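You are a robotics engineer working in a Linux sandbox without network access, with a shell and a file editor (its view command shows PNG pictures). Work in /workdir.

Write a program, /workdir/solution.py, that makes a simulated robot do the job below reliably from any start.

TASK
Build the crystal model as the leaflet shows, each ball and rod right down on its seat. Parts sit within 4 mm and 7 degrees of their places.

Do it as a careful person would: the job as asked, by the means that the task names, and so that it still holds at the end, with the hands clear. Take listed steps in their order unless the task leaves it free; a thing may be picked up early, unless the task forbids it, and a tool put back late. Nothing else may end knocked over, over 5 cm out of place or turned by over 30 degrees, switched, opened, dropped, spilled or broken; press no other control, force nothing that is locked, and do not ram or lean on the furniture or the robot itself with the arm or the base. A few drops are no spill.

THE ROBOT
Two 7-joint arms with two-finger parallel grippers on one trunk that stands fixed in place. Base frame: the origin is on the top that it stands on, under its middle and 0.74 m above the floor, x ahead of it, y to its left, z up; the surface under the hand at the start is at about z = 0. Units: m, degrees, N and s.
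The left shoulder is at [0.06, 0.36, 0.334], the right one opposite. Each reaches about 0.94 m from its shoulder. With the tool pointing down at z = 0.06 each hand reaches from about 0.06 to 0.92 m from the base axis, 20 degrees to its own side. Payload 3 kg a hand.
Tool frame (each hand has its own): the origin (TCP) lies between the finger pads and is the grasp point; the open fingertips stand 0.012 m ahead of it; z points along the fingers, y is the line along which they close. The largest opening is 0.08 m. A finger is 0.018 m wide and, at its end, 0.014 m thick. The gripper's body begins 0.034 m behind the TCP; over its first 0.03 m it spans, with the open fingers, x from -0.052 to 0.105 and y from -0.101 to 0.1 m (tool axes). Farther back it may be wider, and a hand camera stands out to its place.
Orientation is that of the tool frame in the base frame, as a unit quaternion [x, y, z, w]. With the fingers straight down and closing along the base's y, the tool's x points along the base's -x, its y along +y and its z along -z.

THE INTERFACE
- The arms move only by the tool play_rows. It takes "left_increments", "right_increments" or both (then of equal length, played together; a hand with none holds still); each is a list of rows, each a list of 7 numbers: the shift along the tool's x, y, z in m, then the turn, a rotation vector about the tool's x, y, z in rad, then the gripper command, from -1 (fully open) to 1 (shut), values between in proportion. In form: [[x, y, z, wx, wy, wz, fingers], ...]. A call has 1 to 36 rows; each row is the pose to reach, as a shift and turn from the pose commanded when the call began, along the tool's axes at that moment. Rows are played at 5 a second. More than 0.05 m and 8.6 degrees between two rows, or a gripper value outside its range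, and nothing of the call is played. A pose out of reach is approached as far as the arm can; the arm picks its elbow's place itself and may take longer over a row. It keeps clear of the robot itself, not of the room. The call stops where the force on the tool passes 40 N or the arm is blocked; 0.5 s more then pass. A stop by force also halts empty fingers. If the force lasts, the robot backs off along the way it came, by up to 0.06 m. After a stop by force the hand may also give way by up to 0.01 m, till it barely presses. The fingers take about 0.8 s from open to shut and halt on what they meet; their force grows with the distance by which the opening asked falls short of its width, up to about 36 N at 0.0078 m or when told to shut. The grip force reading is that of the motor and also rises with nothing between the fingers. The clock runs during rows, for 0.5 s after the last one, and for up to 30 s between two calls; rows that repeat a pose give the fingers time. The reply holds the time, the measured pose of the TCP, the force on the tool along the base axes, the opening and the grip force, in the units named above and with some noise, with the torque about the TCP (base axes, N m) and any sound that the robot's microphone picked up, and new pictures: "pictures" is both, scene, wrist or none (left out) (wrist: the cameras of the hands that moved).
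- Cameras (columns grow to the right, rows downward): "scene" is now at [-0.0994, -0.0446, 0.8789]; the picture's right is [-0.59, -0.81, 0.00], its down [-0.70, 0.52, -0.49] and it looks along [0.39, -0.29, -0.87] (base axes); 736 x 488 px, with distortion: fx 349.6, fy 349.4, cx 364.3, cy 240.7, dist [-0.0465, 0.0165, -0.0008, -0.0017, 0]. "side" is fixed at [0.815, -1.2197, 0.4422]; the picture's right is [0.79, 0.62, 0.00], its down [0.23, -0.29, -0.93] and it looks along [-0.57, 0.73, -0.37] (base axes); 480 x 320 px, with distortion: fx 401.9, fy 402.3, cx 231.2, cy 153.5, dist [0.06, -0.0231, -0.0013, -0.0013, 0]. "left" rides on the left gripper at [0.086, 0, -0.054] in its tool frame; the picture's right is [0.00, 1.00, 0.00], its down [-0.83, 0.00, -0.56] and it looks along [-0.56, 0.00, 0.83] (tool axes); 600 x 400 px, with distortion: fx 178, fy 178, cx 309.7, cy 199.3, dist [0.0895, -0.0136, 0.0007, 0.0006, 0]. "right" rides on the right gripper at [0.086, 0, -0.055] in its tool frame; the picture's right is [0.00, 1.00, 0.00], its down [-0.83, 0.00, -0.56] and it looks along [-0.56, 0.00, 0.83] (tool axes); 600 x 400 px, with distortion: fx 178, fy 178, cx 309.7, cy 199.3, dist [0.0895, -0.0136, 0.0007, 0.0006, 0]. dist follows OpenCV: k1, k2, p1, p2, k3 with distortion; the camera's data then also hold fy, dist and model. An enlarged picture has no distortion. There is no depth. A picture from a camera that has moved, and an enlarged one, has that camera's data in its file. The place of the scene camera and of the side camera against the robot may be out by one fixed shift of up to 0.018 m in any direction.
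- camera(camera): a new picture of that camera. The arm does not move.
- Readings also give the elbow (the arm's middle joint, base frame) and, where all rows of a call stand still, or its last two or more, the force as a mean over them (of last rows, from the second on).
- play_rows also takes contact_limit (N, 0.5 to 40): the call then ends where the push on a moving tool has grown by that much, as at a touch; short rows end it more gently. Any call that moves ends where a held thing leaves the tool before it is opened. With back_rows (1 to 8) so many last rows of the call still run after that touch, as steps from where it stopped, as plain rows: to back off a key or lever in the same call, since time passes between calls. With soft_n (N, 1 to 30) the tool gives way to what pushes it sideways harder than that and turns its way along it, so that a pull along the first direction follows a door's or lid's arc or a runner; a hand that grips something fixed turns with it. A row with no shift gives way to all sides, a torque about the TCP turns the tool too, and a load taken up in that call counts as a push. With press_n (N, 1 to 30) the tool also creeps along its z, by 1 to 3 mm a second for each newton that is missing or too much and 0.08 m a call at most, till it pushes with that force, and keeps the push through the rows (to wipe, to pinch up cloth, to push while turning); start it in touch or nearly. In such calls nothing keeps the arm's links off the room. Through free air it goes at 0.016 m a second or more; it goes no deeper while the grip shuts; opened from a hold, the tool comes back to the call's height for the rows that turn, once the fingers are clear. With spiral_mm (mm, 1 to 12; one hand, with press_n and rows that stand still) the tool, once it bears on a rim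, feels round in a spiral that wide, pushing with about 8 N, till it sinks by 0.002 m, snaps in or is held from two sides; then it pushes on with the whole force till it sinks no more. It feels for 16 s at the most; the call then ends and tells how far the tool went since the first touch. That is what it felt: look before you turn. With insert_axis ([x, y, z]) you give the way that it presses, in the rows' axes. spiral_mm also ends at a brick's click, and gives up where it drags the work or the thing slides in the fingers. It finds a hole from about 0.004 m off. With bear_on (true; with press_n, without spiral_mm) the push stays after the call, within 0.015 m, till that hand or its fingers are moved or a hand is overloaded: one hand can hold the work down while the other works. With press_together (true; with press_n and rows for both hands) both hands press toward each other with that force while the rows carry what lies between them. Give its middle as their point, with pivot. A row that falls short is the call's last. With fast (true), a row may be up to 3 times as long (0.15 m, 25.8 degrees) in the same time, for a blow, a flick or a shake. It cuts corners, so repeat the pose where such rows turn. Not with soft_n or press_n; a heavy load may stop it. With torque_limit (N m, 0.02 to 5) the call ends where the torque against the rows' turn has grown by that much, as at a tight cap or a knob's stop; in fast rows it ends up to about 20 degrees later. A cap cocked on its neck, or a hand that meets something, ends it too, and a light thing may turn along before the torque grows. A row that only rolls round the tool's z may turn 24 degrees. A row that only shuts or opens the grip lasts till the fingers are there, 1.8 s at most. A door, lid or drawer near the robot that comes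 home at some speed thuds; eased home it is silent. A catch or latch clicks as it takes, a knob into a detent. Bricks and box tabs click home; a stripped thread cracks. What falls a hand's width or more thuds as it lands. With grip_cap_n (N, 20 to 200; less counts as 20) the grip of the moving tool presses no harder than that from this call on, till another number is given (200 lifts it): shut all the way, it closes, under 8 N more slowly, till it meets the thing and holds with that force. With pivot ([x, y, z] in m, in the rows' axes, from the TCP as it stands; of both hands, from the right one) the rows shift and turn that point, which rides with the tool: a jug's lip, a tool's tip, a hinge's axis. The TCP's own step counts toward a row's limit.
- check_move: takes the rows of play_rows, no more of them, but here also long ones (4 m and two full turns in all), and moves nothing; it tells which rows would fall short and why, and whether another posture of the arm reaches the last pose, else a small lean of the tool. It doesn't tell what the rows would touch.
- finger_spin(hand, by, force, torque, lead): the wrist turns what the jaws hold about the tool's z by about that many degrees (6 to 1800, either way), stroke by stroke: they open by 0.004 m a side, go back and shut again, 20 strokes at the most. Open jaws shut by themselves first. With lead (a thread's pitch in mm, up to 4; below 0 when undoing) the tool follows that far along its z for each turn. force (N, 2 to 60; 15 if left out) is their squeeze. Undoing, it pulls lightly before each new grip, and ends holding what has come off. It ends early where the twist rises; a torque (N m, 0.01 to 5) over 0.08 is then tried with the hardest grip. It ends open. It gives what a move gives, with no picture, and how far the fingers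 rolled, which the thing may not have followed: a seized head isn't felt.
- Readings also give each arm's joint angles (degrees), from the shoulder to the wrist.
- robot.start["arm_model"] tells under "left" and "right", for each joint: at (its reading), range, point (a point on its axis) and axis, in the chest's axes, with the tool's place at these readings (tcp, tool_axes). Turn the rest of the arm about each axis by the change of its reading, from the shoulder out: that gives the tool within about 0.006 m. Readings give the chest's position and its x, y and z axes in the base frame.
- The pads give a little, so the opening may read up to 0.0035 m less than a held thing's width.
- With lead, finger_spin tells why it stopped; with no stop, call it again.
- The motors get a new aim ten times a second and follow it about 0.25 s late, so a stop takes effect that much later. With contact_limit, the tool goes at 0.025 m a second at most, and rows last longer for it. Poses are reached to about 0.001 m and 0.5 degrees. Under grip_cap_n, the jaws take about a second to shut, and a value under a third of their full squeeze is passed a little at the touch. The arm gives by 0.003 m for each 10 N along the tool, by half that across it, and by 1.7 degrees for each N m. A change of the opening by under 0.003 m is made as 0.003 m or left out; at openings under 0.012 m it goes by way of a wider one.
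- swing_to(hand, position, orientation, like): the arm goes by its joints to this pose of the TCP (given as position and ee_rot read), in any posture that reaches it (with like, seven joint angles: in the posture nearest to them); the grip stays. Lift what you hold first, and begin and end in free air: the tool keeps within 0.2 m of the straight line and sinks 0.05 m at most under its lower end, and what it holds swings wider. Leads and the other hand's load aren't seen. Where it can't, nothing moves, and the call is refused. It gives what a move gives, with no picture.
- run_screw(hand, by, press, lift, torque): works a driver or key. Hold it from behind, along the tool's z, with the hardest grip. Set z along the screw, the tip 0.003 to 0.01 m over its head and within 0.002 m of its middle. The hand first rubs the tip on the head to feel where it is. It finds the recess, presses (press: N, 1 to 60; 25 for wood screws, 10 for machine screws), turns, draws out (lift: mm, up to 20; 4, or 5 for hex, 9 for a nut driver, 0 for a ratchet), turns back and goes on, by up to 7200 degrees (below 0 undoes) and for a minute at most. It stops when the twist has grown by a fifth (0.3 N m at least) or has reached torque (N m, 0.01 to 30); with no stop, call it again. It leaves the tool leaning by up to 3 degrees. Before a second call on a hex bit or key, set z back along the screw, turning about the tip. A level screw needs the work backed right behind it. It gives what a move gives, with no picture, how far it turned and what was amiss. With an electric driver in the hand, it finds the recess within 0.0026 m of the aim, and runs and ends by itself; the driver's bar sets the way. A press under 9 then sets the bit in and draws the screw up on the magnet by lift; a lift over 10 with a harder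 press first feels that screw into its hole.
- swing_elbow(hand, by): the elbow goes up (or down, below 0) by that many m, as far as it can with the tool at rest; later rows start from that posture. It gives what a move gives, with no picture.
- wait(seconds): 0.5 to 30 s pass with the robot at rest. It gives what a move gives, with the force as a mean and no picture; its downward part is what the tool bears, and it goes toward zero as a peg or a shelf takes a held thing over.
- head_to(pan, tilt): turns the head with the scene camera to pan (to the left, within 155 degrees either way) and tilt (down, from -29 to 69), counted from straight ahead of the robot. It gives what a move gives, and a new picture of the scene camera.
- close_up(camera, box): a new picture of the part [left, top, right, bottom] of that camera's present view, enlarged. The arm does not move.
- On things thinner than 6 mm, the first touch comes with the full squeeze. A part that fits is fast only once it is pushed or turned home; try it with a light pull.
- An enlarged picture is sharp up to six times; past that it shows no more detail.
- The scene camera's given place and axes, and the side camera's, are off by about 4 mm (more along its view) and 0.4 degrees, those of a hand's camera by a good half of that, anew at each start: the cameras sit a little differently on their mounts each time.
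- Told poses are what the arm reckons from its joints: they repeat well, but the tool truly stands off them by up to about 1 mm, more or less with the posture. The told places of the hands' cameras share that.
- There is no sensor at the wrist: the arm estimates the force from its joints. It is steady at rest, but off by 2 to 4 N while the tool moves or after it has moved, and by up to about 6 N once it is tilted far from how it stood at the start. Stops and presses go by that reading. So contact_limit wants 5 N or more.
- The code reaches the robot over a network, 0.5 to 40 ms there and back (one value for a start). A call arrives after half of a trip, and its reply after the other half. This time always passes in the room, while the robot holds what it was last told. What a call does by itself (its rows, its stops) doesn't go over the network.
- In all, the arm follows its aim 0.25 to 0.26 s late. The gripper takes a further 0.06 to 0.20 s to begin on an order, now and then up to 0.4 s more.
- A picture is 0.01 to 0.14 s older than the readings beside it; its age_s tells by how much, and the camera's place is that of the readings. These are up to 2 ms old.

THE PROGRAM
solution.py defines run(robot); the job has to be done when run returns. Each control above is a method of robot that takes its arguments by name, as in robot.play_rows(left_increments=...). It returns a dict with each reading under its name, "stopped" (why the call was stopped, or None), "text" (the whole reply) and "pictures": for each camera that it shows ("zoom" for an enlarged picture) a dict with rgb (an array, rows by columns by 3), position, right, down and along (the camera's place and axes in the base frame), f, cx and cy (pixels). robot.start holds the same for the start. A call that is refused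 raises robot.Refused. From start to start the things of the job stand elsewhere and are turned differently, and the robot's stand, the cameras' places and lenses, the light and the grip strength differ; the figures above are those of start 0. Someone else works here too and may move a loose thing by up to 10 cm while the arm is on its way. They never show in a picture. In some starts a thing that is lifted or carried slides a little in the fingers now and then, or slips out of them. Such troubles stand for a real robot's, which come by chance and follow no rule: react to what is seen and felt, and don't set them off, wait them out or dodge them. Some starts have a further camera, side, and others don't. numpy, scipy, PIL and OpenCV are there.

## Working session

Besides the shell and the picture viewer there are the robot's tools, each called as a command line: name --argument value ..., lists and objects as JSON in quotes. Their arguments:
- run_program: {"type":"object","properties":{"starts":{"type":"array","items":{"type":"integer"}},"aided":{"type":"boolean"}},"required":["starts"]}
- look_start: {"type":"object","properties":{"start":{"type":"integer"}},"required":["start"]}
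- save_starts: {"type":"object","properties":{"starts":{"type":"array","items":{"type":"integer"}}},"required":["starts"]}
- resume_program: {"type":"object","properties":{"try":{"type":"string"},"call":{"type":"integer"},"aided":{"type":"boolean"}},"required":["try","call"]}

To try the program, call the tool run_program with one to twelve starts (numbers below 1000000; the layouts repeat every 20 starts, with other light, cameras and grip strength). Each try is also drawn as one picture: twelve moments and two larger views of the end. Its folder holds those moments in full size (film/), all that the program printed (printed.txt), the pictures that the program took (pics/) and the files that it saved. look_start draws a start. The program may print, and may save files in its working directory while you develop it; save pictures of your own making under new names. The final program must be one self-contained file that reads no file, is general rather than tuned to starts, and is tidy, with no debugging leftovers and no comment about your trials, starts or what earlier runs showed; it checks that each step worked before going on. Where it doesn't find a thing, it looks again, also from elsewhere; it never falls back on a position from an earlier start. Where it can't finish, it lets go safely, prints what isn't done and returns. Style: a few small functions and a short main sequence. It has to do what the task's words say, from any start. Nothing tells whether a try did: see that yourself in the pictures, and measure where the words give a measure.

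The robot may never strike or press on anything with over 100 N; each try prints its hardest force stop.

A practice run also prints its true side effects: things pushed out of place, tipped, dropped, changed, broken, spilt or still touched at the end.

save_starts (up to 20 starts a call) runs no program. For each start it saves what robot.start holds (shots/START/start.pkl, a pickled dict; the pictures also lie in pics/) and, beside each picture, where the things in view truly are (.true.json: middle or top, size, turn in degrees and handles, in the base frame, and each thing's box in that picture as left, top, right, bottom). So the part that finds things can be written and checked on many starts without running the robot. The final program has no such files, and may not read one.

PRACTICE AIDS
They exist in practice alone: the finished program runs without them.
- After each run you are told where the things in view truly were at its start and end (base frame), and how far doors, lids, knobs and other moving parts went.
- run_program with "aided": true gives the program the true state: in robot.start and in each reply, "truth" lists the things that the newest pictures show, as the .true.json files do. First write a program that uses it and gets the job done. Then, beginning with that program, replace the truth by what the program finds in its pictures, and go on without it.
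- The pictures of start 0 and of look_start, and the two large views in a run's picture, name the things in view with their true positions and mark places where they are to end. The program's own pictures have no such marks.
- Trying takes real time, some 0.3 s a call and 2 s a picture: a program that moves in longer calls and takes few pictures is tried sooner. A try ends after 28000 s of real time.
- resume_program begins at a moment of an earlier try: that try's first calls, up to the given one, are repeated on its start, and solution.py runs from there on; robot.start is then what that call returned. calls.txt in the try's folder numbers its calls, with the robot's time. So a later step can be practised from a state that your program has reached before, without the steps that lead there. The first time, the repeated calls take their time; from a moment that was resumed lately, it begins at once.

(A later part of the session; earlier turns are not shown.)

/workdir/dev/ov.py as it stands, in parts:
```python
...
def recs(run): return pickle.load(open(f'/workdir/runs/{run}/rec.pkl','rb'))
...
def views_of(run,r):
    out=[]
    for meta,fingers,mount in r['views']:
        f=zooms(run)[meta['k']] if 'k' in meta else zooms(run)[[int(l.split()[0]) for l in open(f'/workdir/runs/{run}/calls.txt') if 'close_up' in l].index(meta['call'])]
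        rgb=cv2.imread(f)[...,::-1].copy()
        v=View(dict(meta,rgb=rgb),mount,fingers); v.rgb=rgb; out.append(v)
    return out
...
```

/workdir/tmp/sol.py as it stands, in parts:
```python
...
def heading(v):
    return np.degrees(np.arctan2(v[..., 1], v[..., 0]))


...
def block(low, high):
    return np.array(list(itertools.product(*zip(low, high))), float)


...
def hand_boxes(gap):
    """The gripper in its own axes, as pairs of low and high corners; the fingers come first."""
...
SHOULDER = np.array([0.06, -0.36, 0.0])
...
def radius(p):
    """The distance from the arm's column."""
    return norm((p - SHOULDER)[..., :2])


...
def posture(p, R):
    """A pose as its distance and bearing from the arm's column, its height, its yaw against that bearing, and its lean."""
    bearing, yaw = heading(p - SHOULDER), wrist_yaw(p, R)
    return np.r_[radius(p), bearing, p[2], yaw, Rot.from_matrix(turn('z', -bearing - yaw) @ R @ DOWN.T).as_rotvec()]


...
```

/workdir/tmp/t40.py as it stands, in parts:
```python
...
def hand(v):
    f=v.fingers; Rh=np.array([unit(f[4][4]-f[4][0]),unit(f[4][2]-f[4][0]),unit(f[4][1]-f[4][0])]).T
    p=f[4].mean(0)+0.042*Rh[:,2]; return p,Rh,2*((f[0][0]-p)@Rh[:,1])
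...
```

run_program --starts '[100,101,102,103,104,105,106,107]' --aided true

```text
start 100: the program ran to its end; ended at 351 s after 214 calls; force stops 2, the hardest at 57 N; side effects: none; picture: runs/021_start100/film.png
truly, at the start (base frame, m): crystal model base middle [0.255, -0.5, 0.018], turned 95.0 degrees; green ball middle [0.356, -0.881, 0.025], turned 87.0 degrees; green ball middle [0.359, -0.827, 0.025], turned 87.0 degrees; green ball middle [0.363, -0.719, 0.025], turned 87.0 degrees; green ball middle [0.366, -0.665, 0.025], turned 87.0 degrees; green ball middle [0.301, -0.878, 0.025], turned 87.0 degrees; green ball middle [0.306, -0.77, 0.025], turned 87.0 degrees; green ball middle [0.308, -0.717, 0.025], turned 87.0 degrees; green ball middle [0.311, -0.663, 0.025], turned 87.0 degrees; red ball middle [0.361, -0.773, 0.025], turned 87.0 degrees; red ball middle [0.304, -0.824, 0.025], turned 87.0 degrees; square frame middle [0.188, -0.765, 0.021], turned 87.0 degrees; stemmed red ball middle [0.305, -0.322, 0.073], turned 92.0 degrees; corner rod middle [0.185, -0.327, 0.075], turned 92.0 degrees; stemmed red ball middle [0.303, -0.262, 0.073], turned 92.0 degrees; corner rod middle [0.183, -0.267, 0.075], turned 92.0 degrees
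truly, at the end (base frame, m): crystal model base middle [0.255, -0.5, 0.018], turned 95.0 degrees; green ball middle [0.356, -0.881, 0.025], turned 87.0 degrees; green ball middle [0.359, -0.827, 0.025], turned 87.0 degrees; green ball middle [0.363, -0.719, 0.025], turned 87.0 degrees; green ball middle [0.366, -0.665, 0.025], turned 87.0 degrees; green ball middle [0.301, -0.878, 0.025], turned 87.0 degrees; green ball middle [0.306, -0.77, 0.025], turned 87.0 degrees; green ball middle [0.308, -0.717, 0.025], turned 87.0 degrees; green ball middle [0.311, -0.663, 0.025], turned 87.0 degrees; red ball middle [0.361, -0.773, 0.025], turned 87.0 degrees; red ball middle [0.304, -0.824, 0.025], turned 87.0 degrees; square frame middle [0.188, -0.765, 0.021], turned 87.0 degrees; stemmed red ball middle [0.305, -0.322, 0.073], turned 92.0 degrees; corner rod middle [0.185, -0.327, 0.075], turned 92.0 degrees; stemmed red ball middle [0.303, -0.262, 0.073], turned 92.0 degrees; corner rod middle [0.183, -0.267, 0.075], turned 92.0 degrees

start 101: the program ran to its end; ended at 313 s after 166 calls; force stops 0; side effects: none; picture: runs/021_start101/film.png
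truly, at the start (base frame, m): crystal model base middle [0.298, -0.495, 0.018], turned -82.0 degrees; green ball middle [0.364, -0.883, 0.025], turned 87.0 degrees; green ball middle [0.367, -0.829, 0.025], turned 87.0 degrees; green ball middle [0.374, -0.721, 0.025], turned 87.0 degrees; green ball middle [0.377, -0.667, 0.025], turned 87.0 degrees; green ball middle [0.309, -0.88, 0.025], turned 87.0 degrees; green ball middle [0.315, -0.772, 0.025], turned 87.0 degrees; green ball middle [0.319, -0.718, 0.025], turned 87.0 degrees; green ball middle [0.322, -0.664, 0.025], turned 87.0 degrees; red ball middle [0.37, -0.775, 0.025], turned 87.0 degrees; red ball middle [0.312, -0.826, 0.025], turned 87.0 degrees; square frame middle [0.198, -0.765, 0.021], turned 87.0 degrees; stemmed red ball middle [0.339, -0.325, 0.073], turned 86.0 degrees; corner rod middle [0.22, -0.316, 0.075], turned 86.0 degrees; stemmed red ball middle [0.344, -0.265, 0.073], turned 86.0 degrees; corner rod middle [0.224, -0.256, 0.075], turned 86.0 degrees
truly, at the end (base frame, m): crystal model base middle [0.298, -0.495, 0.018], turned -82.0 degrees; green ball middle [0.364, -0.883, 0.025], turned 87.0 degrees; green ball middle [0.367, -0.829, 0.025], turned 87.0 degrees; green ball middle [0.374, -0.721, 0.025], turned 87.0 degrees; green ball middle [0.377, -0.667, 0.025], turned 87.0 degrees; green ball middle [0.309, -0.88, 0.025], turned 87.0 degrees; green ball middle [0.315, -0.772, 0.025], turned 87.0 degrees; green ball middle [0.319, -0.718, 0.025], turned 87.0 degrees; green ball middle [0.322, -0.664, 0.025], turned 87.0 degrees; red ball middle [0.37, -0.775, 0.025], turned 87.0 degrees; red ball middle [0.312, -0.826, 0.025], turned 87.0 degrees; square frame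 middle [0.198, -0.765, 0.021], turned 87.0 degrees; stemmed red ball middle [0.339, -0.325, 0.073], turned 86.0 degrees; corner rod middle [0.329, -0.518, 0.026], turned 85.0 degrees; stemmed red ball middle [0.344, -0.265, 0.073], turned 86.0 degrees; corner rod middle [0.18, -0.601, 0.01], turned -145.0 degrees

start 102: the program ran to its end; ended at 289 s after 155 calls; force stops 0; side effects: none; picture: runs/021_start102/film.png
truly, at the start (base frame, m): crystal model base middle [0.313, -0.528, 0.018], turned 87.0 degrees; green ball middle [0.449, -0.939, 0.025], turned 86.0 degrees; green ball middle [0.452, -0.885, 0.025], turned 86.0 degrees; green ball middle [0.459, -0.778, 0.025], turned 86.0 degrees; green ball middle [0.462, -0.724, 0.025], turned 86.0 degrees; green ball middle [0.394, -0.936, 0.025], turned 86.0 degrees; green ball middle [0.401, -0.828, 0.025], turned 86.0 degrees; green ball middle [0.404, -0.774, 0.025], turned 86.0 degrees; green ball middle [0.366, -0.698, 0.025], turned -49.0 degrees; red ball middle [0.455, -0.831, 0.025], turned 86.0 degrees; red ball middle [0.397, -0.882, 0.025], turned 86.0 degrees; square frame middle [0.283, -0.821, 0.021], turned 86.0 degrees; stemmed red ball middle [0.385, -0.37, 0.073], turned 90.0 degrees; corner rod middle [0.265, -0.37, 0.075], turned 90.0 degrees; stemmed red ball middle [0.385, -0.31, 0.073], turned 90.0 degrees; corner rod middle [0.265, -0.31, 0.075], turned 90.0 degrees
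truly, at the end (base frame, m): crystal model base middle [0.313, -0.528, 0.018], turned 87.0 degrees; green ball middle [0.449, -0.939, 0.025], turned 86.0 degrees; green ball middle [0.452, -0.885, 0.025], turned 86.0 degrees; green ball middle [0.459, -0.778, 0.025], turned 86.0 degrees; green ball middle [0.462, -0.724, 0.025], turned 86.0 degrees; green ball middle [0.394, -0.936, 0.025], turned 86.0 degrees; green ball middle [0.401, -0.828, 0.025], turned 86.0 degrees; green ball middle [0.404, -0.774, 0.025], turned 86.0 degrees; green ball middle [0.368, -0.699, 0.025], turned -46.0 degrees; red ball middle [0.455, -0.832, 0.025], turned 86.0 degrees; red ball middle [0.397, -0.882, 0.025], turned 86.0 degrees; square frame middle [0.283, -0.821, 0.021], turned 86.0 degrees; stemmed red ball middle [0.385, -0.37, 0.073], turned 90.0 degrees; corner rod middle [0.26, -0.365, 0.075], turned 91.0 degrees; stemmed red ball middle [0.385, -0.31, 0.073], turned 90.0 degrees; corner rod middle [0.297, -0.558, 0.026], turned 75.0 degrees

start 103: the program ran to its end; ended at 263 s after 150 calls; force stops 0; side effects: none; picture: runs/021_start103/film.png
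truly, at the start (base frame, m): crystal model base middle [0.272, -0.485, 0.018], turned 89.0 degrees; green ball middle [0.433, -0.878, 0.025], turned 88.0 degrees; green ball middle [0.435, -0.824, 0.025], turned 88.0 degrees; green ball middle [0.44, -0.716, 0.025], turned 88.0 degrees; green ball middle [0.442, -0.662, 0.025], turned 88.0 degrees; green ball middle [0.378, -0.876, 0.025], turned 88.0 degrees; green ball middle [0.383, -0.768, 0.025], turned 88.0 degrees; green ball middle [0.385, -0.714, 0.025], turned 88.0 degrees; green ball middle [0.357, -0.633, 0.025], turned 54.0 degrees; red ball middle [0.438, -0.77, 0.025], turned 88.0 degrees; red ball middle [0.381, -0.822, 0.025], turned 88.0 degrees; square frame middle [0.265, -0.764, 0.021], turned 88.0 degrees; stemmed red ball middle [0.407, -0.315, 0.073], turned 92.0 degrees; corner rod middle [0.287, -0.319, 0.075], turned 92.0 degrees; stemmed red ball middle [0.406, -0.255, 0.073], turned 92.0 degrees; corner rod middle [0.286, -0.259, 0.075], turned 92.0 degrees
truly, at the end (base frame, m): crystal model base middle [0.272, -0.485, 0.018], turned 89.0 degrees; green ball middle [0.433, -0.878, 0.025], turned 88.0 degrees; green ball middle [0.435, -0.824, 0.025], turned 88.0 degrees; green ball middle [0.44, -0.716, 0.025], turned 88.0 degrees; green ball middle [0.442, -0.662, 0.025], turned 88.0 degrees; green ball middle [0.378, -0.876, 0.025], turned 88.0 degrees; green ball middle [0.383, -0.768, 0.025], turned 88.0 degrees; green ball middle [0.385, -0.714, 0.025], turned 88.0 degrees; green ball middle [0.357, -0.633, 0.025], turned 54.0 degrees; red ball middle [0.438, -0.77, 0.025], turned 88.0 degrees; red ball middle [0.381, -0.822, 0.025], turned 88.0 degrees; square frame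 middle [0.265, -0.764, 0.021], turned 88.0 degrees; stemmed red ball middle [0.407, -0.315, 0.073], turned 92.0 degrees; corner rod middle [0.218, -0.621, 0.005], turned 87.0 degrees; stemmed red ball middle [0.406, -0.255, 0.073], turned 92.0 degrees; corner rod middle [0.236, -0.431, 0.026], turned 86.0 degrees

start 104: the program ran to its end; ended at 289 s after 154 calls; force stops 0; side effects: none; picture: runs/021_start104/film.png
truly, at the start (base frame, m): crystal model base middle [0.314, -0.503, 0.018], turned 92.0 degrees; green ball middle [0.448, -0.883, 0.025], turned 90.0 degrees; green ball middle [0.448, -0.829, 0.025], turned 90.0 degrees; green ball middle [0.447, -0.721, 0.025], turned 90.0 degrees; green ball middle [0.447, -0.667, 0.025], turned 90.0 degrees; green ball middle [0.393, -0.884, 0.025], turned 90.0 degrees; green ball middle [0.392, -0.776, 0.025], turned 90.0 degrees; green ball middle [0.392, -0.722, 0.025], turned 90.0 degrees; green ball middle [0.366, -0.657, 0.025], turned -68.0 degrees; red ball middle [0.447, -0.775, 0.025], turned 90.0 degrees; red ball middle [0.393, -0.83, 0.025], turned 90.0 degrees; square frame middle [0.274, -0.776, 0.021], turned 90.0 degrees; stemmed red ball middle [0.385, -0.32, 0.073], turned 90.0 degrees; corner rod middle [0.265, -0.32, 0.075], turned 90.0 degrees; stemmed red ball middle [0.385, -0.26, 0.073], turned 90.0 degrees; corner rod middle [0.265, -0.26, 0.075], turned 90.0 degrees
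truly, at the end (base frame, m): crystal model base middle [0.314, -0.503, 0.018], turned 92.0 degrees; green ball middle [0.448, -0.883, 0.025], turned 90.0 degrees; green ball middle [0.448, -0.829, 0.025], turned 90.0 degrees; green ball middle [0.447, -0.721, 0.025], turned 90.0 degrees; green ball middle [0.447, -0.667, 0.025], turned 90.0 degrees; green ball middle [0.393, -0.884, 0.025], turned 90.0 degrees; green ball middle [0.392, -0.776, 0.025], turned 90.0 degrees; green ball middle [0.392, -0.722, 0.025], turned 90.0 degrees; green ball middle [0.367, -0.654, 0.025], turned -63.0 degrees; red ball middle [0.447, -0.775, 0.025], turned 90.0 degrees; red ball middle [0.393, -0.83, 0.025], turned 90.0 degrees; square frame middle [0.274, -0.776, 0.021], turned 90.0 degrees; stemmed red ball middle [0.385, -0.32, 0.073], turned 90.0 degrees; corner rod middle [0.345, -0.473, 0.026], turned 67.0 degrees; stemmed red ball middle [0.385, -0.26, 0.073], turned 90.0 degrees; corner rod middle [0.267, -0.655, 0.018], turned -154.0 degrees

start 105: the program ran to its end; ended at 285 s after 154 calls; force stops 0; side effects: none; picture: runs/021_start105/film.png
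truly, at the start (base frame, m): crystal model base middle [0.306, -0.491, 0.018], turned 90.0 degrees; green ball middle [0.457, -0.879, 0.025], turned 91.0 degrees; green ball middle [0.456, -0.825, 0.025], turned 91.0 degrees; green ball middle [0.453, -0.717, 0.025], turned 91.0 degrees; green ball middle [0.452, -0.663, 0.025], turned 91.0 degrees; green ball middle [0.402, -0.88, 0.025], turned 91.0 degrees; green ball middle [0.4, -0.772, 0.025], turned 91.0 degrees; green ball middle [0.398, -0.718, 0.025], turned 91.0 degrees; green ball middle [0.397, -0.664, 0.025], turned 91.0 degrees; red ball middle [0.455, -0.771, 0.025], turned 91.0 degrees; red ball middle [0.401, -0.826, 0.025], turned 91.0 degrees; square frame middle [0.282, -0.775, 0.021], turned 91.0 degrees; stemmed red ball middle [0.385, -0.32, 0.073], turned 90.0 degrees; corner rod middle [0.265, -0.32, 0.075], turned 90.0 degrees; stemmed red ball middle [0.385, -0.26, 0.073], turned 90.0 degrees; corner rod middle [0.265, -0.26, 0.075], turned 90.0 degrees
truly, at the end (base frame, m): crystal model base middle [0.306, -0.491, 0.018], turned 90.0 degrees; green ball middle [0.457, -0.879, 0.025], turned 91.0 degrees; green ball middle [0.456, -0.825, 0.025], turned 91.0 degrees; green ball middle [0.453, -0.717, 0.025], turned 91.0 degrees; green ball middle [0.452, -0.663, 0.025], turned 91.0 degrees; green ball middle [0.402, -0.88, 0.025], turned 91.0 degrees; green ball middle [0.4, -0.772, 0.025], turned 91.0 degrees; green ball middle [0.398, -0.718, 0.025], turned 91.0 degrees; green ball middle [0.397, -0.664, 0.025], turned 91.0 degrees; red ball middle [0.455, -0.771, 0.025], turned 91.0 degrees; red ball middle [0.401, -0.826, 0.025], turned 91.0 degrees; square frame middle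 [0.282, -0.775, 0.021], turned 91.0 degrees; stemmed red ball middle [0.385, -0.32, 0.073], turned 90.0 degrees; corner rod middle [0.274, -0.559, 0.026], turned -106.0 degrees; stemmed red ball middle [0.385, -0.26, 0.073], turned 90.0 degrees; corner rod middle [0.227, -0.627, 0.005], turned 83.0 degrees

start 106: the program ran to its end; ended at 264 s after 146 calls; force stops 0; side effects: none; picture: runs/021_start106/film.png
truly, at the start (base frame, m): crystal model base middle [0.326, -0.485, 0.018], turned -82.0 degrees; green ball middle [0.424, -0.874, 0.025], turned 94.0 degrees; green ball middle [0.42, -0.82, 0.025], turned 94.0 degrees; green ball middle [0.413, -0.713, 0.025], turned 94.0 degrees; green ball middle [0.41, -0.659, 0.025], turned 94.0 degrees; green ball middle [0.369, -0.878, 0.025], turned 94.0 degrees; green ball middle [0.362, -0.77, 0.025], turned 94.0 degrees; green ball middle [0.359, -0.716, 0.025], turned 94.0 degrees; green ball middle [0.355, -0.662, 0.025], turned 94.0 degrees; red ball middle [0.417, -0.766, 0.025], turned 94.0 degrees; red ball middle [0.365, -0.824, 0.025], turned 94.0 degrees; square frame middle [0.244, -0.777, 0.021], turned 94.0 degrees; stemmed red ball middle [0.385, -0.32, 0.073], turned 90.0 degrees; corner rod middle [0.265, -0.32, 0.075], turned 90.0 degrees; stemmed red ball middle [0.385, -0.26, 0.073], turned 90.0 degrees; corner rod middle [0.265, -0.26, 0.075], turned 90.0 degrees
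truly, at the end (base frame, m): crystal model base middle [0.326, -0.485, 0.018], turned -82.0 degrees; green ball middle [0.424, -0.874, 0.025], turned 94.0 degrees; green ball middle [0.42, -0.82, 0.025], turned 94.0 degrees; green ball middle [0.413, -0.713, 0.025], turned 94.0 degrees; green ball middle [0.41, -0.659, 0.025], turned 94.0 degrees; green ball middle [0.369, -0.878, 0.025], turned 94.0 degrees; green ball middle [0.362, -0.77, 0.025], turned 94.0 degrees; green ball middle [0.359, -0.716, 0.025], turned 94.0 degrees; green ball middle [0.355, -0.662, 0.025], turned 94.0 degrees; red ball middle [0.417, -0.766, 0.025], turned 94.0 degrees; red ball middle [0.365, -0.824, 0.025], turned 94.0 degrees; square frame middle [0.244, -0.777, 0.021], turned 94.0 degrees; stemmed red ball middle [0.385, -0.32, 0.073], turned 90.0 degrees; corner rod middle [0.321, -0.477, 0.032], turned -111.0 degrees; stemmed red ball middle [0.385, -0.26, 0.073], turned 90.0 degrees; corner rod middle [0.237, -0.614, 0.009], turned 60.0 degrees

start 107: the program ran to its end; ended at 251 s after 139 calls; force stops 0; side effects: none; picture: runs/021_start107/film.png
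truly, at the start (base frame, m): crystal model base middle [0.317, -0.527, 0.018], turned 177.0 degrees; green ball middle [0.496, -0.934, 0.025], turned 89.0 degrees; green ball middle [0.497, -0.88, 0.025], turned 89.0 degrees; green ball middle [0.5, -0.772, 0.025], turned 89.0 degrees; green ball middle [0.501, -0.718, 0.025], turned 89.0 degrees; green ball middle [0.441, -0.933, 0.025], turned 89.0 degrees; green ball middle [0.444, -0.825, 0.025], turned 89.0 degrees; green ball middle [0.445, -0.771, 0.025], turned 89.0 degrees; green ball middle [0.446, -0.717, 0.025], turned 89.0 degrees; red ball middle [0.499, -0.826, 0.025], turned 89.0 degrees; red ball middle [0.442, -0.879, 0.025], turned 89.0 degrees; square frame middle [0.326, -0.822, 0.021], turned 89.0 degrees; stemmed red ball middle [0.435, -0.37, 0.073], turned 90.0 degrees; corner rod middle [0.315, -0.37, 0.075], turned 90.0 degrees; stemmed red ball middle [0.435, -0.31, 0.073], turned 90.0 degrees; corner rod middle [0.315, -0.31, 0.075], turned 90.0 degrees
truly, at the end (base frame, m): crystal model base middle [0.317, -0.527, 0.018], turned 177.0 degrees; green ball middle [0.496, -0.934, 0.025], turned 89.0 degrees; green ball middle [0.497, -0.88, 0.025], turned 89.0 degrees; green ball middle [0.5, -0.772, 0.025], turned 89.0 degrees; green ball middle [0.501, -0.718, 0.025], turned 89.0 degrees; green ball middle [0.441, -0.933, 0.025], turned 89.0 degrees; green ball middle [0.444, -0.825, 0.025], turned 89.0 degrees; green ball middle [0.445, -0.771, 0.025], turned 89.0 degrees; green ball middle [0.446, -0.717, 0.025], turned 89.0 degrees; red ball middle [0.499, -0.826, 0.025], turned 89.0 degrees; red ball middle [0.442, -0.879, 0.025], turned 89.0 degrees; square frame middle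 [0.326, -0.822, 0.021], turned 89.0 degrees; stemmed red ball middle [0.435, -0.37, 0.073], turned 90.0 degrees; corner rod middle [0.315, -0.37, 0.075], turned 89.0 degrees; stemmed red ball middle [0.435, -0.31, 0.073], turned 90.0 degrees; corner rod middle [0.203, -0.535, 0.022], turned -79.0 degrees
```

```bash
cd /workdir; python3 dev/sum.py 021 | cut -c1-250; grep -n -B6 -A2 "stopped in\|trouble" runs/021_start100/log.txt | cut -c1-330 | head -60
```

```text
021_start100 elb -0.07  
   #2 S {'red ball': -4, 'stemmed ball': 4} built 0 ['red ball (305.6 -322.6 116.2) tilt 15 head 111 ', 'red ball (299.3 -142.2 114.4) tilt 17 head -85 ']
   #3 S {'red ball': -4, 'stemmed ball': 4} built 0 []
   #4 S {'red ball': -4, 'stemmed ball': 4} built 0 ['red ball (299.4 -142.7 114.7) tilt 18 head -93 ']
   [  92  177.4] #5 SECOND stemmed ball (299.1 -142.6 113.3) tilt 0 head 0
   [ 148  258.1] TROUBLE in take : a move was stopped: stopped in row 3 (right hand): the force on the tool passed its limit at 57 N (the readings are from after the stop); the commanded pose is now the measured one
   [ 161  281.6] TROUBLE in take : a move was stopped: stopped in row 2 (right hand): the force on the tool passed its limit at 52 N (the readings are from after the stop); the commanded pose is now the measured one
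   #10 S {'corner rod': 1} built 0 []
   #11 S {'corner rod': 1} built 0 []
   [ 214  350.6] END cpu 113
021_start101 elb -0.09  
   #2 S {} built 0 ['stemmed ball (332.4 -56.5 20.3) tilt 73 head 24 ']
   [  42   83.6] #3 SECOND stemmed ball (332.7 -58.6 16.8) tilt 79 head 26
   #8 S {'corner rod': 3} built 0 ['stemmed ball (332.5 -56.4 16.4) tilt 78 head 24 ']
   #9 S {'corner rod': 3} built 0 ['stemmed ball (332.1 -57.9 17.7) tilt 77 head 23 ']
   [ 166  313.4] END cpu 70
021_start102 elb -0.1  |S 
   #7 S {'corner rod': 4} built 0 []
   #8 S {'corner rod': 4} built 0 []
   [ 155  288.6] END cpu 73
021_start103 elb -0.09  |S 
   #7 S {'corner rod': 3} built 0 []
   #8 S {'corner rod': 3} built 0 []
   [ 150  263.4] END cpu 61
021_start104 elb -0.1  |S 
   #7 S {'corner rod': 3} built 0 []
   #8 S {'corner rod': 3} built 0 []
   [ 154  288.8] END cpu 65
021_start105 elb -0.1  |S 
   #7 S {'corner rod': 3} built 0 []
   #8 S {'corner rod': 3} built 0 []
   [ 154  285.0] END cpu 64
021_start106 elb -0.07  |S 
   #7 S {'corner rod': 3} built 0 []
   #8 S {'corner rod': 3} built 0 []
   [ 146  264.0] END cpu 66
021_start107 elb -0.06  |S 
   #7 S {'corner rod': 3} built 0 []
   #8 S {'corner rod': 3} built 0 []
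   [ 139  250.8] END cpu 67
83-[ 140  246.2]   play 6  (460.6 -530.5 379.5) err (0.6 -0.5 -0.5) F [2.4, -0.4, 0.7] gap 0.0238 q [ 36 -16 -50 120 -16  90  -9] elb [ 0.07 -0.43  0.65]  
84-[ 141  248.6]   swing_to 0  (459.5 -530.1 379.8)  F [1.0, -1.6, -0.4] gap 0.0238 q [-22 -10   2 121  -6  87 -19] elb [ 0.08 -0.37  0.66]  
85-[ 142  248.6]   check right hand would fall short: row 20, 21, 22 (row 20: the arm would meet the robot's body; short by 0.055 m and 0.0 degrees; no clear posture reaches the last pose from here; it does with the tool turned by [0.0, 0.0, -15.0] degrees about the base axes)
86-[ 143  248.6]   check right hand would fall short: row 20, 21, 22 (row 20: the arm would meet the robot's body; short by 0.055 m and 0.0 degrees; no clear posture reaches the last pose from here; it does with the tool turned by [0.0, 0.0, -15.0] degrees about the base axes)
87-[ 145  256.8]   play 35  (181.9 -260.7 178.6) err (-0.9 -0.3 1.6) F [-0.5, -0.2, -0.7] gap 0.0238 q [ 24  -6  51 163 -22  89 -13] elb [ 0.05 -0.3   0.65]  
88-[ 147  256.8] #8 spot_part corner rod share 0.97 d (-0.7 -0.2 0.0) rot [-0.1 -0.1 -0.1] tilt 0.2 true-est (-0.3 0.2 0.5) tilt 0
89:[ 148  258.1]   play 3  (181.9 -261.3 146.8) err (-0.2 -0.8 6.2) F [0.7, -3.2, 2.3] gap 0.0238 q [ 22   6  50 162 -29  87  -4] elb [ 0.12 -0.27  0.64] stopped in row 3 (right hand): the force on the tool passed its limit  ['stops so far: 1, the hardest at 57 N']
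90:[ 148  258.1] TROUBLE in take : a move was stopped: stopped in row 3 (right hand): the force on the tool passed its limit at 57 N (the readings are from after the stop); the commanded pose is now the measured one
91:[ 148  258.1] trouble a move was stopped: stopped in row 3 (right hand): the force on the tool passed its limit at 57 N (the readings are from after the stop); the commanded pose is now the measured one
92-[ 149  259.2]   play 2  (182.2 -261.1 146.9) err (0.3 0.2 0.1) F [0.0, -1.2, 3.1] gap 0.0298 q [ 22   6  50 162 -29  87  -3] elb [ 0.12 -0.27  0.64]  ['stops so far: 1, the hardest at 57 N']
93-[ 150  260.1]   play 2  (182.2 -261.0 146.9) err (0.0 0.1 0.0) F [0.3, -1.0, -0.1] gap 0.0379 q [ 22   6  50 162 -29  87  -3] elb [ 0.12 -0.27  0.64]  ['stops so far: 1, the hardest at 57 N']
--
95-[ 153  270.2]   play 35  (458.6 -530.8 380.9) err (-1.4 -0.8 0.9) F [0.4, -0.1, -3.0] gap 0.0238 q [-19 -10  -1 121  -6  88 -19] elb [ 0.08 -0.37  0.66]  ['stops so far: 1, the hardest at 57 N']
96-[ 154  272.5]   swing_to 0  (460.1 -530.0 380.0)  F [-0.3, -1.0, 0.3] gap 0.0238 q [ 36 -17 -50 120 -16  90  -8] elb [ 0.06 -0.44  0.65]  ['stops so far: 1, the hardest at 57 N']
97-[ 155  272.5]   check right hand would fall short: row 20, 21, 22 (row 20: the arm would meet the robot's body; short by 0.042 m and 0.0 degrees; no clear posture reaches the last pose from here; it does with the tool turned by [-11.0, -1.0, -10.0] degrees about the base axes)
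98-[ 156  272.5]   check right hand would fall short: row 20, 21, 22 (row 20: the arm would meet the robot's body; short by 0.042 m and 0.0 degrees; no clear posture reaches the last pose from here; it does with the tool turned by [-11.0, -1.0, -10.0] degrees about the base axes)
99-[ 158  280.7]   play 35  (180.3 -265.0 181.3) err (-2.2 -0.8 4.3) F [0.3, -2.3, 23.5] gap 0.0238 q [ 77  -2   0 163 -27  93  -8] elb [ 0.08 -0.29  0.65]  ['stops so far: 1, the hardest at 57 N']
100-[ 160  280.7] #9 spot_part corner rod share 0.99 d (0.3 -0.0 0.1) rot [-0.1 -0.   0.6] tilt 0.2 true-est (-0.6 0.2 0.4) tilt 0
101:[ 161  281.6]   play 4  (181.4 -265.2 180.9) err (-1.4 -1.0 41.7) F [1.1, -2.3, 0.6] gap 0.0238 q [ 77  -2   0 164 -27  92  -8] elb [ 0.08 -0.29  0.65] stopped in row 2 (right hand): the force on the tool passed its limit  ['stops so far: 2, the hardest at 57 N']
102:[ 161  281.6] TROUBLE in take : a move was stopped: stopped in row 2 (right hand): the force on the tool passed its limit at 52 N (the readings are from after the stop); the commanded pose is now the measured one
103:[ 161  281.6] trouble a move was stopped: stopped in row 2 (right hand): the force on the tool passed its limit at 52 N (the readings are from after the stop); the commanded pose is now the measured one
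104-[ 162  282.8]   play 2  (181.3 -265.4 181.1) err (-0.1 -0.2 0.2) F [0.6, -0.5, 4.1] gap 0.0298 q [ 77  -2   0 163 -27  93  -8] elb [ 0.08 -0.29  0.65]  ['stops so far: 2, the hardest at 57 N']
105-[ 163  283.9]   play 2  (181.3 -265.4 181.2) err (0.0 0.0 0.1) F [0.6, -0.7, 0.6] gap 0.0379 q [ 77  -2   0 163 -27  93  -8] elb [ 0.08 -0.29  0.65]  ['stops so far: 2, the hardest at 57 N']
```

```bash
cd /workdir; grep -n "TOOK\|SABO" runs/021_start100/log.txt | cut -c1-200; sed -n 55,84p runs/021_start100/log.txt | cut -c1-210; ls runs/021_start100/film; cat runs/021_start100/calls.txt | sed -n 144,162p | cut -c1-150
```

```text
46:[ 102  200.3] TOOK corner rod cpu 2.1 posture [ 0.24 60.98  0.17 39.22  0.    0.42 -0.  ] load (-16.2 0.0 38.4) tilt 24 roll 0
55:[ 112  214.5] TOOK corner rod cpu 3.7 posture [ 0.2  52.49  0.17 27.26  0.    0.53  0.  ] load (-18.7 0.0 43.5) tilt 29 roll 0
[ 112  214.5] TOOK corner rod cpu 3.7 posture [ 0.2  52.49  0.17 27.26  0.    0.53  0.  ] load (-18.7 0.0 43.5) tilt 29 roll 0
[ 113  215.7]   play 2  (181.6 -201.6 170.0) err (0.0 0.0 -0.1) F [-0.1, 0.3, -0.2] gap 0.0298 q [ 72 -28 -14 171 -16  67  -7] elb [ 0.05 -0.44  0.65]  
[ 114  216.8]   play 3  (181.8 -201.4 219.8) err (0.2 0.2 -0.2) F [-0.9, -1.2, -1.9] gap 0.0298 q [ 72 -37 -12 168 -15  78  -9] elb [ 0.04 -0.48  0.64]  
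[ 115  216.8]   check right hand would fall short: row 10, 11, 12 (row 10: the arm would meet the robot's body; short by 0.046 m and 0.0 degrees; no clear posture reaches the last pose from here; it does with t
[ 116  216.8]   check right hand would fall short: row 10, 11, 12 (row 10: the arm would meet the robot's body; short by 0.046 m and 0.0 degrees; no clear posture reaches the last pose from here; it does with t
[ 117  223.6]   play 21  (460.1 -529.4 380.9) err (0.1 0.6 0.9) F [2.6, 2.0, -1.7] gap 0.0238 q [ 37 -17 -51 120 -17  90  -9] elb [ 0.06 -0.44  0.65]  
[ 118  225.6]   swing_to 0  (459.9 -529.6 380.2)  F [1.6, -0.1, 0.3] gap 0.0238 q [ -6 -10 -13 121  -8  88 -17] elb [ 0.08 -0.38  0.66]  
[ 119  225.6]   check right hand would fall short: row 20, 21, 22 (row 20: the arm would meet the robot's body; short by 0.05 m and 0.0 degrees; no clear posture reaches the last pose from here; it does with th
[ 120  225.6]   check right hand would fall short: row 20, 21, 22 (row 20: the arm would meet the robot's body; short by 0.028 m and 0.0 degrees; no clear posture reaches the last pose from here; it does with t
[ 121  225.6]   check right hand would fall short: row 20, 21, 22 (row 20: the arm would meet the robot's body; short by 0.028 m and 0.0 degrees; no clear posture reaches the last pose from here; it does with t
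[ 122  225.6]   check right hand would fall short: row 20, 21, 22 (row 20: the arm would meet the robot's body; short by 0.028 m and 0.0 degrees; no clear posture reaches the last pose from here; it does with t
[ 123  228.7]   play 6  (460.3 -530.5 380.2) err (0.3 -0.5 0.2) F [0.8, 2.1, 0.9] gap 0.0238 q [ -6 -10 -13 120  -8  88 -17] elb [ 0.08 -0.38  0.66]  
[ 124  229.9]   swing_to 0  (460.0 -529.6 380.4)  F [2.1, 0.6, -0.9] gap 0.0238 q [-22 -10   2 121  -6  88 -19] elb [ 0.08 -0.37  0.66]  
[ 125  229.9]   check right hand would fall short: row 20, 21, 22 (row 20: the arm would meet the robot's body; short by 0.054 m and 0.0 degrees; no clear posture reaches the last pose from here; it does with t
[ 126  232.1]   play 6  (460.3 -530.5 379.2) err (0.3 -0.5 -0.8) F [1.4, -0.1, -0.5] gap 0.0238 q [-22 -10   2 121  -6  88 -19] elb [ 0.09 -0.37  0.66]  
[ 127  234.4]   swing_to 0  (460.2 -529.8 379.9)  F [-0.2, -1.1, -0.6] gap 0.0238 q [ 36 -17 -51 120 -17  90  -8] elb [ 0.06 -0.44  0.65]  
[ 128  234.4]   check right hand would fall short: row 20, 21, 22 (row 20: the arm would meet the robot's body; short by 0.025 m and 0.0 degrees; no clear posture reaches the last pose from here; it does with t
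[ 129  234.4]   check right hand would fall short: row 20, 21, 22 (row 20: the arm would meet the robot's body; short by 0.047 m and 0.0 degrees; no clear posture reaches the last pose from here; it does with t
[ 130  234.4]   check right hand would fall short: row 20, 21, 22 (row 20: the arm would meet the robot's body; short by 0.043 m and 0.0 degrees; no clear posture reaches the last pose from here; it does with t
[ 131  234.4]   check right hand would fall short: row 20, 21, 22 (row 20: the arm would meet the robot's body; short by 0.043 m and 0.0 degrees; no clear posture reaches the last pose from here; it does with t
[ 132  234.4]   check right hand would fall short: row 20, 21, 22 (row 20: the arm would meet the robot's body; short by 0.047 m and 0.0 degrees; no clear posture reaches the last pose from here; it does with t
[ 133  234.4]   check right hand would fall short: row 20, 21, 22 (row 20: the arm would meet the robot's body; short by 0.031 m and 0.0 degrees; no clear posture reaches the last pose from here; it does with t
[ 134  238.4]   play 6  (460.0 -530.0 380.0) err (0.0 0.0 0.0) F [0.5, -1.6, -0.4] gap 0.0238 q [ 36 -17 -50 120 -17  90  -9] elb [ 0.06 -0.44  0.65]  
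[ 135  240.3]   swing_to 0  (460.0 -530.0 379.7)  F [2.0, -0.2, 0.9] gap 0.0238 q [ -6 -10 -13 121  -8  88 -17] elb [ 0.08 -0.38  0.66]  
[ 136  240.3]   check right hand would fall short: row 20, 21, 22 (row 20: the arm would meet the robot's body; short by 0.051 m and 0.0 degrees; no clear posture reaches the last pose from here; it does with t
[ 137  242.2]   play 6  (459.9 -530.0 379.8) err (-0.1 0.0 -0.2) F [2.0, -0.2, 0.9] gap 0.0238 q [ -6 -11 -13 121  -8  88 -17] elb [ 0.08 -0.38  0.66]  
[ 138  244.1]   swing_to 0  (459.7 -529.9 379.9)  F [1.5, 0.3, 0.0] gap 0.0238 q [ 35 -17 -50 120 -17  90  -8] elb [ 0.06 -0.44  0.65]  
[ 139  244.1]   check right hand would fall short: row 20, 21, 22 (row 20: the arm would meet the robot's body; short by 0.031 m and 0.0 degrees; no clear posture reaches the last pose from here; it does with t
[ 140  246.2]   play 6  (460.6 -530.5 379.5) err (0.6 -0.5 -0.5) F [2.4, -0.4, 0.7] gap 0.0238 q [ 36 -16 -50 120 -16  90  -9] elb [ 0.07 -0.43  0.65]  
[ 141  248.6]   swing_to 0  (459.5 -530.1 379.8)  F [1.0, -1.6, -0.4] gap 0.0238 q [-22 -10   2 121  -6  87 -19] elb [ 0.08 -0.37  0.66]  
00_0s.png
01_21s.png
02_54s.png
03_67s.png
04_87s.png
05_116s.png
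06_136s.png
07_186s.png
08_224s.png
09_249s.png
10_296s.png
11_351s.png
144 249.2 s check_move
145 256.8 s play_rows
146 256.8 s close_up
147 256.8 s close_up
148 258.1 s play_rows
149 259.2 s play_rows
150 260.1 s play_rows
151 260.1 s check_move
152 261.8 s play_rows
153 270.2 s play_rows
154 272.5 s swing_to
155 272.5 s check_move
156 272.8 s check_move
157 273.2 s check_move
158 280.7 s play_rows
159 280.7 s close_up
160 280.8 s close_up
161 281.6 s play_rows
162 282.8 s play_rows
```

View /workdir/runs/021_start100/film.png

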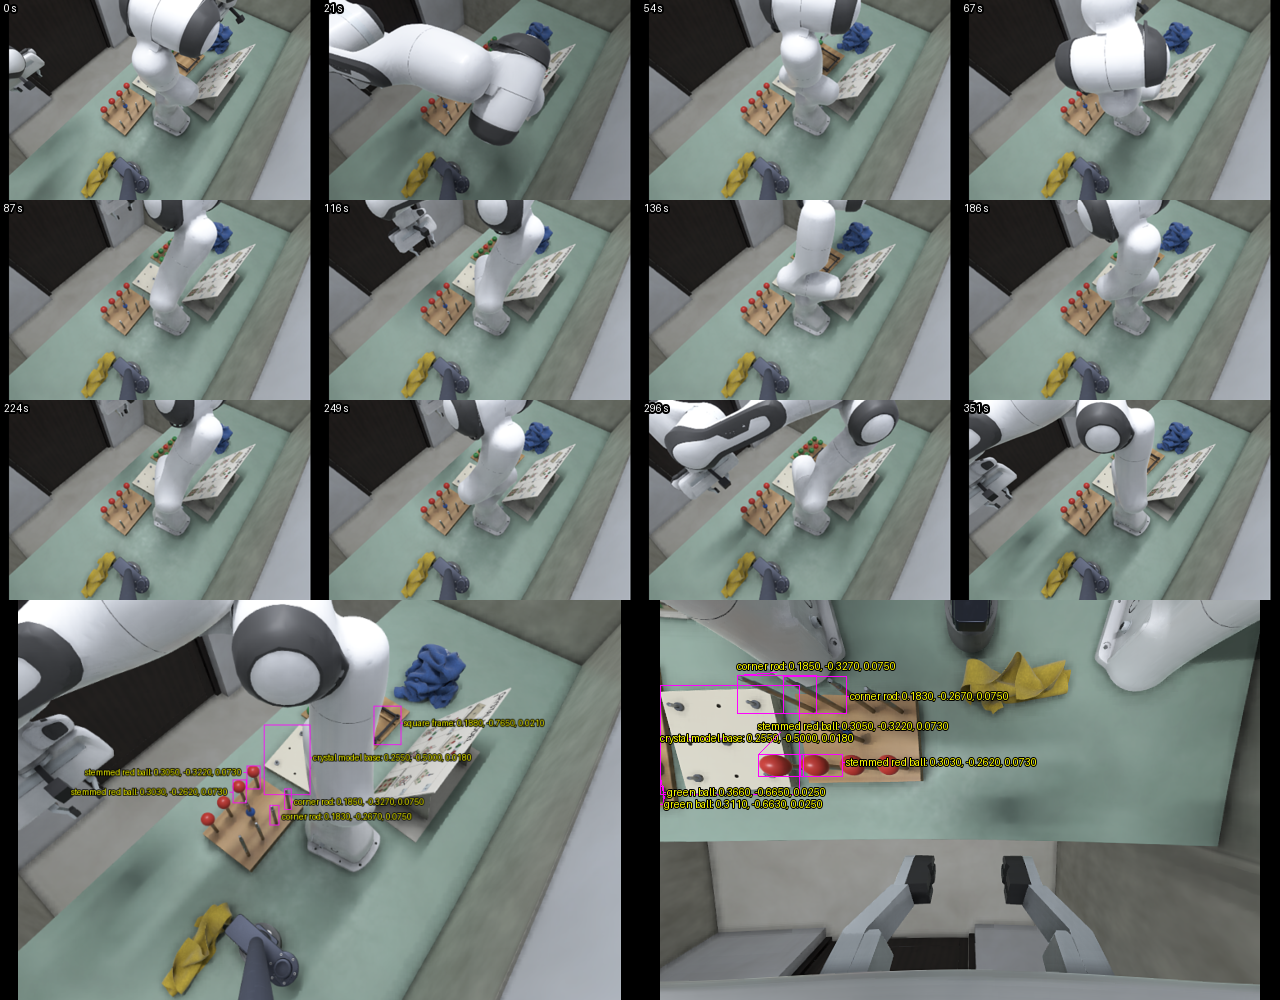

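```bash
cd /workdir; for r in 018_start0 020_start20; do echo $r; grep -B3 "TOOK corner" runs/$r/log.txt | grep -v "spot\|^--" | awk 'NR%4==1||NR%4==0' | cut -c1-175; done; python3 - <<'E'
import sys; sys.path.insert(0,'/workdir/dev')
from ov import *
np.set_printoptions(precision=3)
sys.path.insert(0,'tmp')
from t40 import hand
R=recs('021_start100')
for i in (6,7,8,9):
    v=views_of('021_start100',R[i])[0]; p,Rh,gap=hand(v); print(i,p,posture(p,Rh))
    for b in hand_boxes(0.024)[4:]:
        c=p+block(*b)@Rh.T; k=radius(c).argmin(); print('    r %.3f z %.3f bearing %.0f | low z %.3f'%(radius(c)[k],c[k,2],heading(c[k]-SHOULDER),c[:,2].min()),b)
E
```

```text
018_start0
[ 953 1260.7]   play 6 10 (188.0 -324.7 118.5) err (-0.5 0.2 0.2) F [-0.6, 0.9, 2.7] gap 0.0241 q [  63  -51  -85  174  -41   76 -133] elb [ 0.02 -0.61  0.54]  
[ 955 1264.0] TOOK corner rod cpu 2.1 posture [  0.13  15.47   0.17 154.82  -0.01  -0.74  -0.  ] load (26.6 0.0 31.8) tilt -42 roll 0
[ 985 1303.7]   play 6 10 (184.6 -144.7 117.8) err (0.5 0.3 -0.1) F [0.1, 0.7, 1.3] gap 0.0241 q [   0   -6   44  162   36   61 -167] elb [ 0.09 -0.3   0.65]  
[ 987 1306.8] TOOK corner rod cpu 0.5 posture [  0.25  59.99   0.17 120.38  -0.01  -0.73  -0.  ] load (25.7 0.0 32.2) tilt -42 roll 0
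[1017 1343.4]   play 7 10 (180.6 -204.3 119.5) err (0.1 0.0 0.1) F [-1.1, 0.3, 1.3] gap 0.0241 q [102 -34 -62 174 -39  59  22] elb [ 0.16 -0.49  0.62]  
[1019 1346.4] TOOK corner rod cpu 0.6 posture [ 0.2  52.26  0.17  7.9   0.01  0.42 -0.  ] load (-15.9 0.0 38.8) tilt 24 roll 0
[1049 1379.0]   play 7 10 (185.7 -263.9 117.2) err (-0.6 1.0 -0.6) F [1.1, 0.3, 3.5] gap 0.0241 q [  90  -58  -96  167  -41   79 -124] elb [ 0.14 -0.63  0.49]  
[1051 1382.2] TOOK corner rod cpu 0.5 posture [  0.16  37.14   0.17 143.36  -0.01  -0.84  -0.  ] load (29.0 0.0 28.2) tilt -48 roll 0
020_start20
[ 321  389.5]   play 7 10 (184.1 -146.1 119.8) err (0.0 -0.3 -0.0) F [-1.1, 2.2, -0.8] gap 0.024 q [   0   -4   46  160   29   63 -168] elb [ 0.09 -0.3   0.65]  ['stops so far
[ 323  392.6] TOOK corner rod cpu 1.7 posture [  0.25  59.99   0.17 130.09  -0.    -0.73  -0.  ] load (26.1 0.0 36.0) tilt -42 roll -0
[ 355  432.3]   play 6 10 (183.8 -206.1 117.0) err (0.4 0.1 0.3) F [-1.0, 2.0, -1.4] gap 0.0238 q [  66  -12  -35  170   18   57 -161] elb [ 0.1  -0.38  0.66]  ['stops so far:
[ 357  435.1] TOOK corner rod cpu 1.9 posture [  0.2   50.95   0.17 129.18   0.    -0.74   0.  ] load (26.1 0.0 32.4) tilt -42 roll 0
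[ 387  472.6]   play 6 10 (184.7 -266.5 116.9) err (-0.1 -0.0 0.3) F [-0.8, 1.8, -0.5] gap 0.0238 q [  -9  -10   32  170   22   67 -178] elb [ 0.08 -0.32  0.66]  ['stops so fa
[ 389  475.9] TOOK corner rod cpu 1.1 posture [  0.16  36.94   0.17 143.31  -0.    -0.83   0.  ] load (29.3 0.0 29.3) tilt -48 roll -0
[ 418  506.7]   play 6 10 (187.1 -324.9 116.1) err (-0.4 0.1 0.2) F [-0.6, 1.1, -2.3] gap 0.024 q [ 27  -4  -4 168  -6  70  -2] elb [ 0.12 -0.34  0.66]  ['stops so far: 1, the
[ 420  509.5] TOOK corner rod cpu 0.7 posture [ 0.13 15.42  0.17 14.62  0.    0.94  0.  ] load (-31.8 0.0 25.8) tilt 54 roll 0
6 [ 0.178 -0.146  0.177] [ 0.244 60.98   0.177 39.139  0.004  0.419  0.   ]
    r 0.189 z 0.218 bearing 84 | low z 0.198 [[-0.023 -0.103 -0.05 ]
 [ 0.023  0.103 -0.034]]
    r 0.192 z 0.234 bearing 85 | low z 0.211 [[-0.027 -0.103 -0.07 ]
 [ 0.027  0.103 -0.05 ]]
    r 0.196 z 0.254 bearing 85 | low z 0.228 [[-0.032 -0.103 -0.115]
 [ 0.032  0.103 -0.07 ]]
    r 0.271 z 0.205 bearing 70 | low z 0.195 [[-0.053 -0.017 -0.086]
 [-0.029  0.017 -0.043]]
    r 0.177 z 0.265 bearing 48 | low z 0.250 [[ 0.074 -0.014 -0.083]
 [ 0.11   0.014 -0.047]]
    r 0.203 z 0.270 bearing 55 | low z 0.249 [[ 0.03  -0.01  -0.098]
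 [ 0.08   0.01  -0.066]]
    r 0.220 z 0.291 bearing 70 | low z 0.254 [[-0.045 -0.09  -0.165]
 [ 0.045  0.045 -0.105]]
    r 0.223 z 0.352 bearing 75 | low z 0.303 [[-0.06  -0.06  -0.29 ]
 [ 0.06   0.06  -0.165]]
7 [ 0.182 -0.203  0.176] [ 0.198 52.102  0.176 27.98  -0.005  0.525 -0.   ]
    r 0.173 z 0.216 bearing 83 | low z 0.193 [[-0.023 -0.103 -0.05 ]
 [ 0.023  0.103 -0.034]]
    r 0.177 z 0.232 bearing 83 | low z 0.205 [[-0.027 -0.103 -0.07 ]
 [ 0.027  0.103 -0.05 ]]
    r 0.183 z 0.252 bearing 83 | low z 0.220 [[-0.032 -0.103 -0.115]
 [ 0.032  0.103 -0.07 ]]
    r 0.235 z 0.199 bearing 61 | low z 0.187 [[-0.053 -0.017 -0.086]
 [-0.029  0.017 -0.043]]
    r 0.130 z 0.272 bearing 43 | low z 0.254 [[ 0.074 -0.014 -0.083]
 [ 0.11   0.014 -0.047]]
    r 0.162 z 0.273 bearing 49 | low z 0.248 [[ 0.03  -0.01  -0.098]
 [ 0.08   0.01  -0.066]]
    r 0.195 z 0.289 bearing 66 | low z 0.244 [[-0.045 -0.09  -0.165]
 [ 0.045  0.045 -0.105]]
    r 0.209 z 0.349 bearing 71 | low z 0.288 [[-0.06  -0.06  -0.29 ]
 [ 0.06   0.06  -0.165]]
8 [ 0.182 -0.261  0.179] [ 0.157 39.166  0.179 60.842 -0.006  1.253 -0.   ]
    r 0.107 z 0.211 bearing 81 | low z 0.167 [[-0.023 -0.103 -0.05 ]
 [ 0.023  0.103 -0.034]]
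    r 0.120 z 0.219 bearing 84 | low z 0.168 [[-0.027 -0.103 -0.07 ]
 [ 0.027  0.103 -0.05 ]]
    r 0.137 z 0.230 bearing 86 | low z 0.170 [[-0.032 -0.103 -0.115]
 [ 0.032  0.103 -0.07 ]]
    r 0.174 z 0.164 bearing 56 | low z 0.142 [[-0.053 -0.017 -0.086]
 [-0.029  0.017 -0.043]]
    r 0.150 z 0.298 bearing 45 | low z 0.264 [[ 0.074 -0.014 -0.083]
 [ 0.11   0.014 -0.047]]
    r 0.171 z 0.275 bearing 52 | low z 0.228 [[ 0.03  -0.01  -0.098]
 [ 0.08   0.01  -0.066]]
    r 0.186 z 0.254 bearing 71 | low z 0.169 [[-0.045 -0.09  -0.165]
 [ 0.045  0.045 -0.105]]
    r 0.228 z 0.287 bearing 80 | low z 0.173 [[-0.06  -0.06  -0.29 ]
 [ 0.06   0.06  -0.165]]
9 [ 0.18  -0.265  0.181] [ 0.153 38.298  0.181 66.157 -0.005  1.33  -0.   ]
    r 0.097 z 0.211 bearing 82 | low z 0.167 [[-0.023 -0.103 -0.05 ]
 [ 0.023  0.103 -0.034]]
    r 0.110 z 0.219 bearing 85 | low z 0.167 [[-0.027 -0.103 -0.07 ]
 [ 0.027  0.103 -0.05 ]]
    r 0.127 z 0.229 bearing 88 | low z 0.167 [[-0.032 -0.103 -0.115]
 [ 0.032  0.103 -0.07 ]]
    r 0.166 z 0.163 bearing 56 | low z 0.140 [[-0.053 -0.017 -0.086]
 [-0.029  0.017 -0.043]]
    r 0.150 z 0.299 bearing 47 | low z 0.264 [[ 0.074 -0.014 -0.083]
 [ 0.11   0.014 -0.047]]
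    r 0.168 z 0.275 bearing 54 | low z 0.226 [[ 0.03  -0.01  -0.098]
 [ 0.08   0.01  -0.066]]
    r 0.180 z 0.250 bearing 73 | low z 0.163 [[-0.045 -0.09  -0.165]
 [ 0.045  0.045 -0.105]]
    r 0.222 z 0.279 bearing 84 | low z 0.162 [[-0.06  -0.06  -0.29 ]
 [ 0.06   0.06  -0.165]]
```

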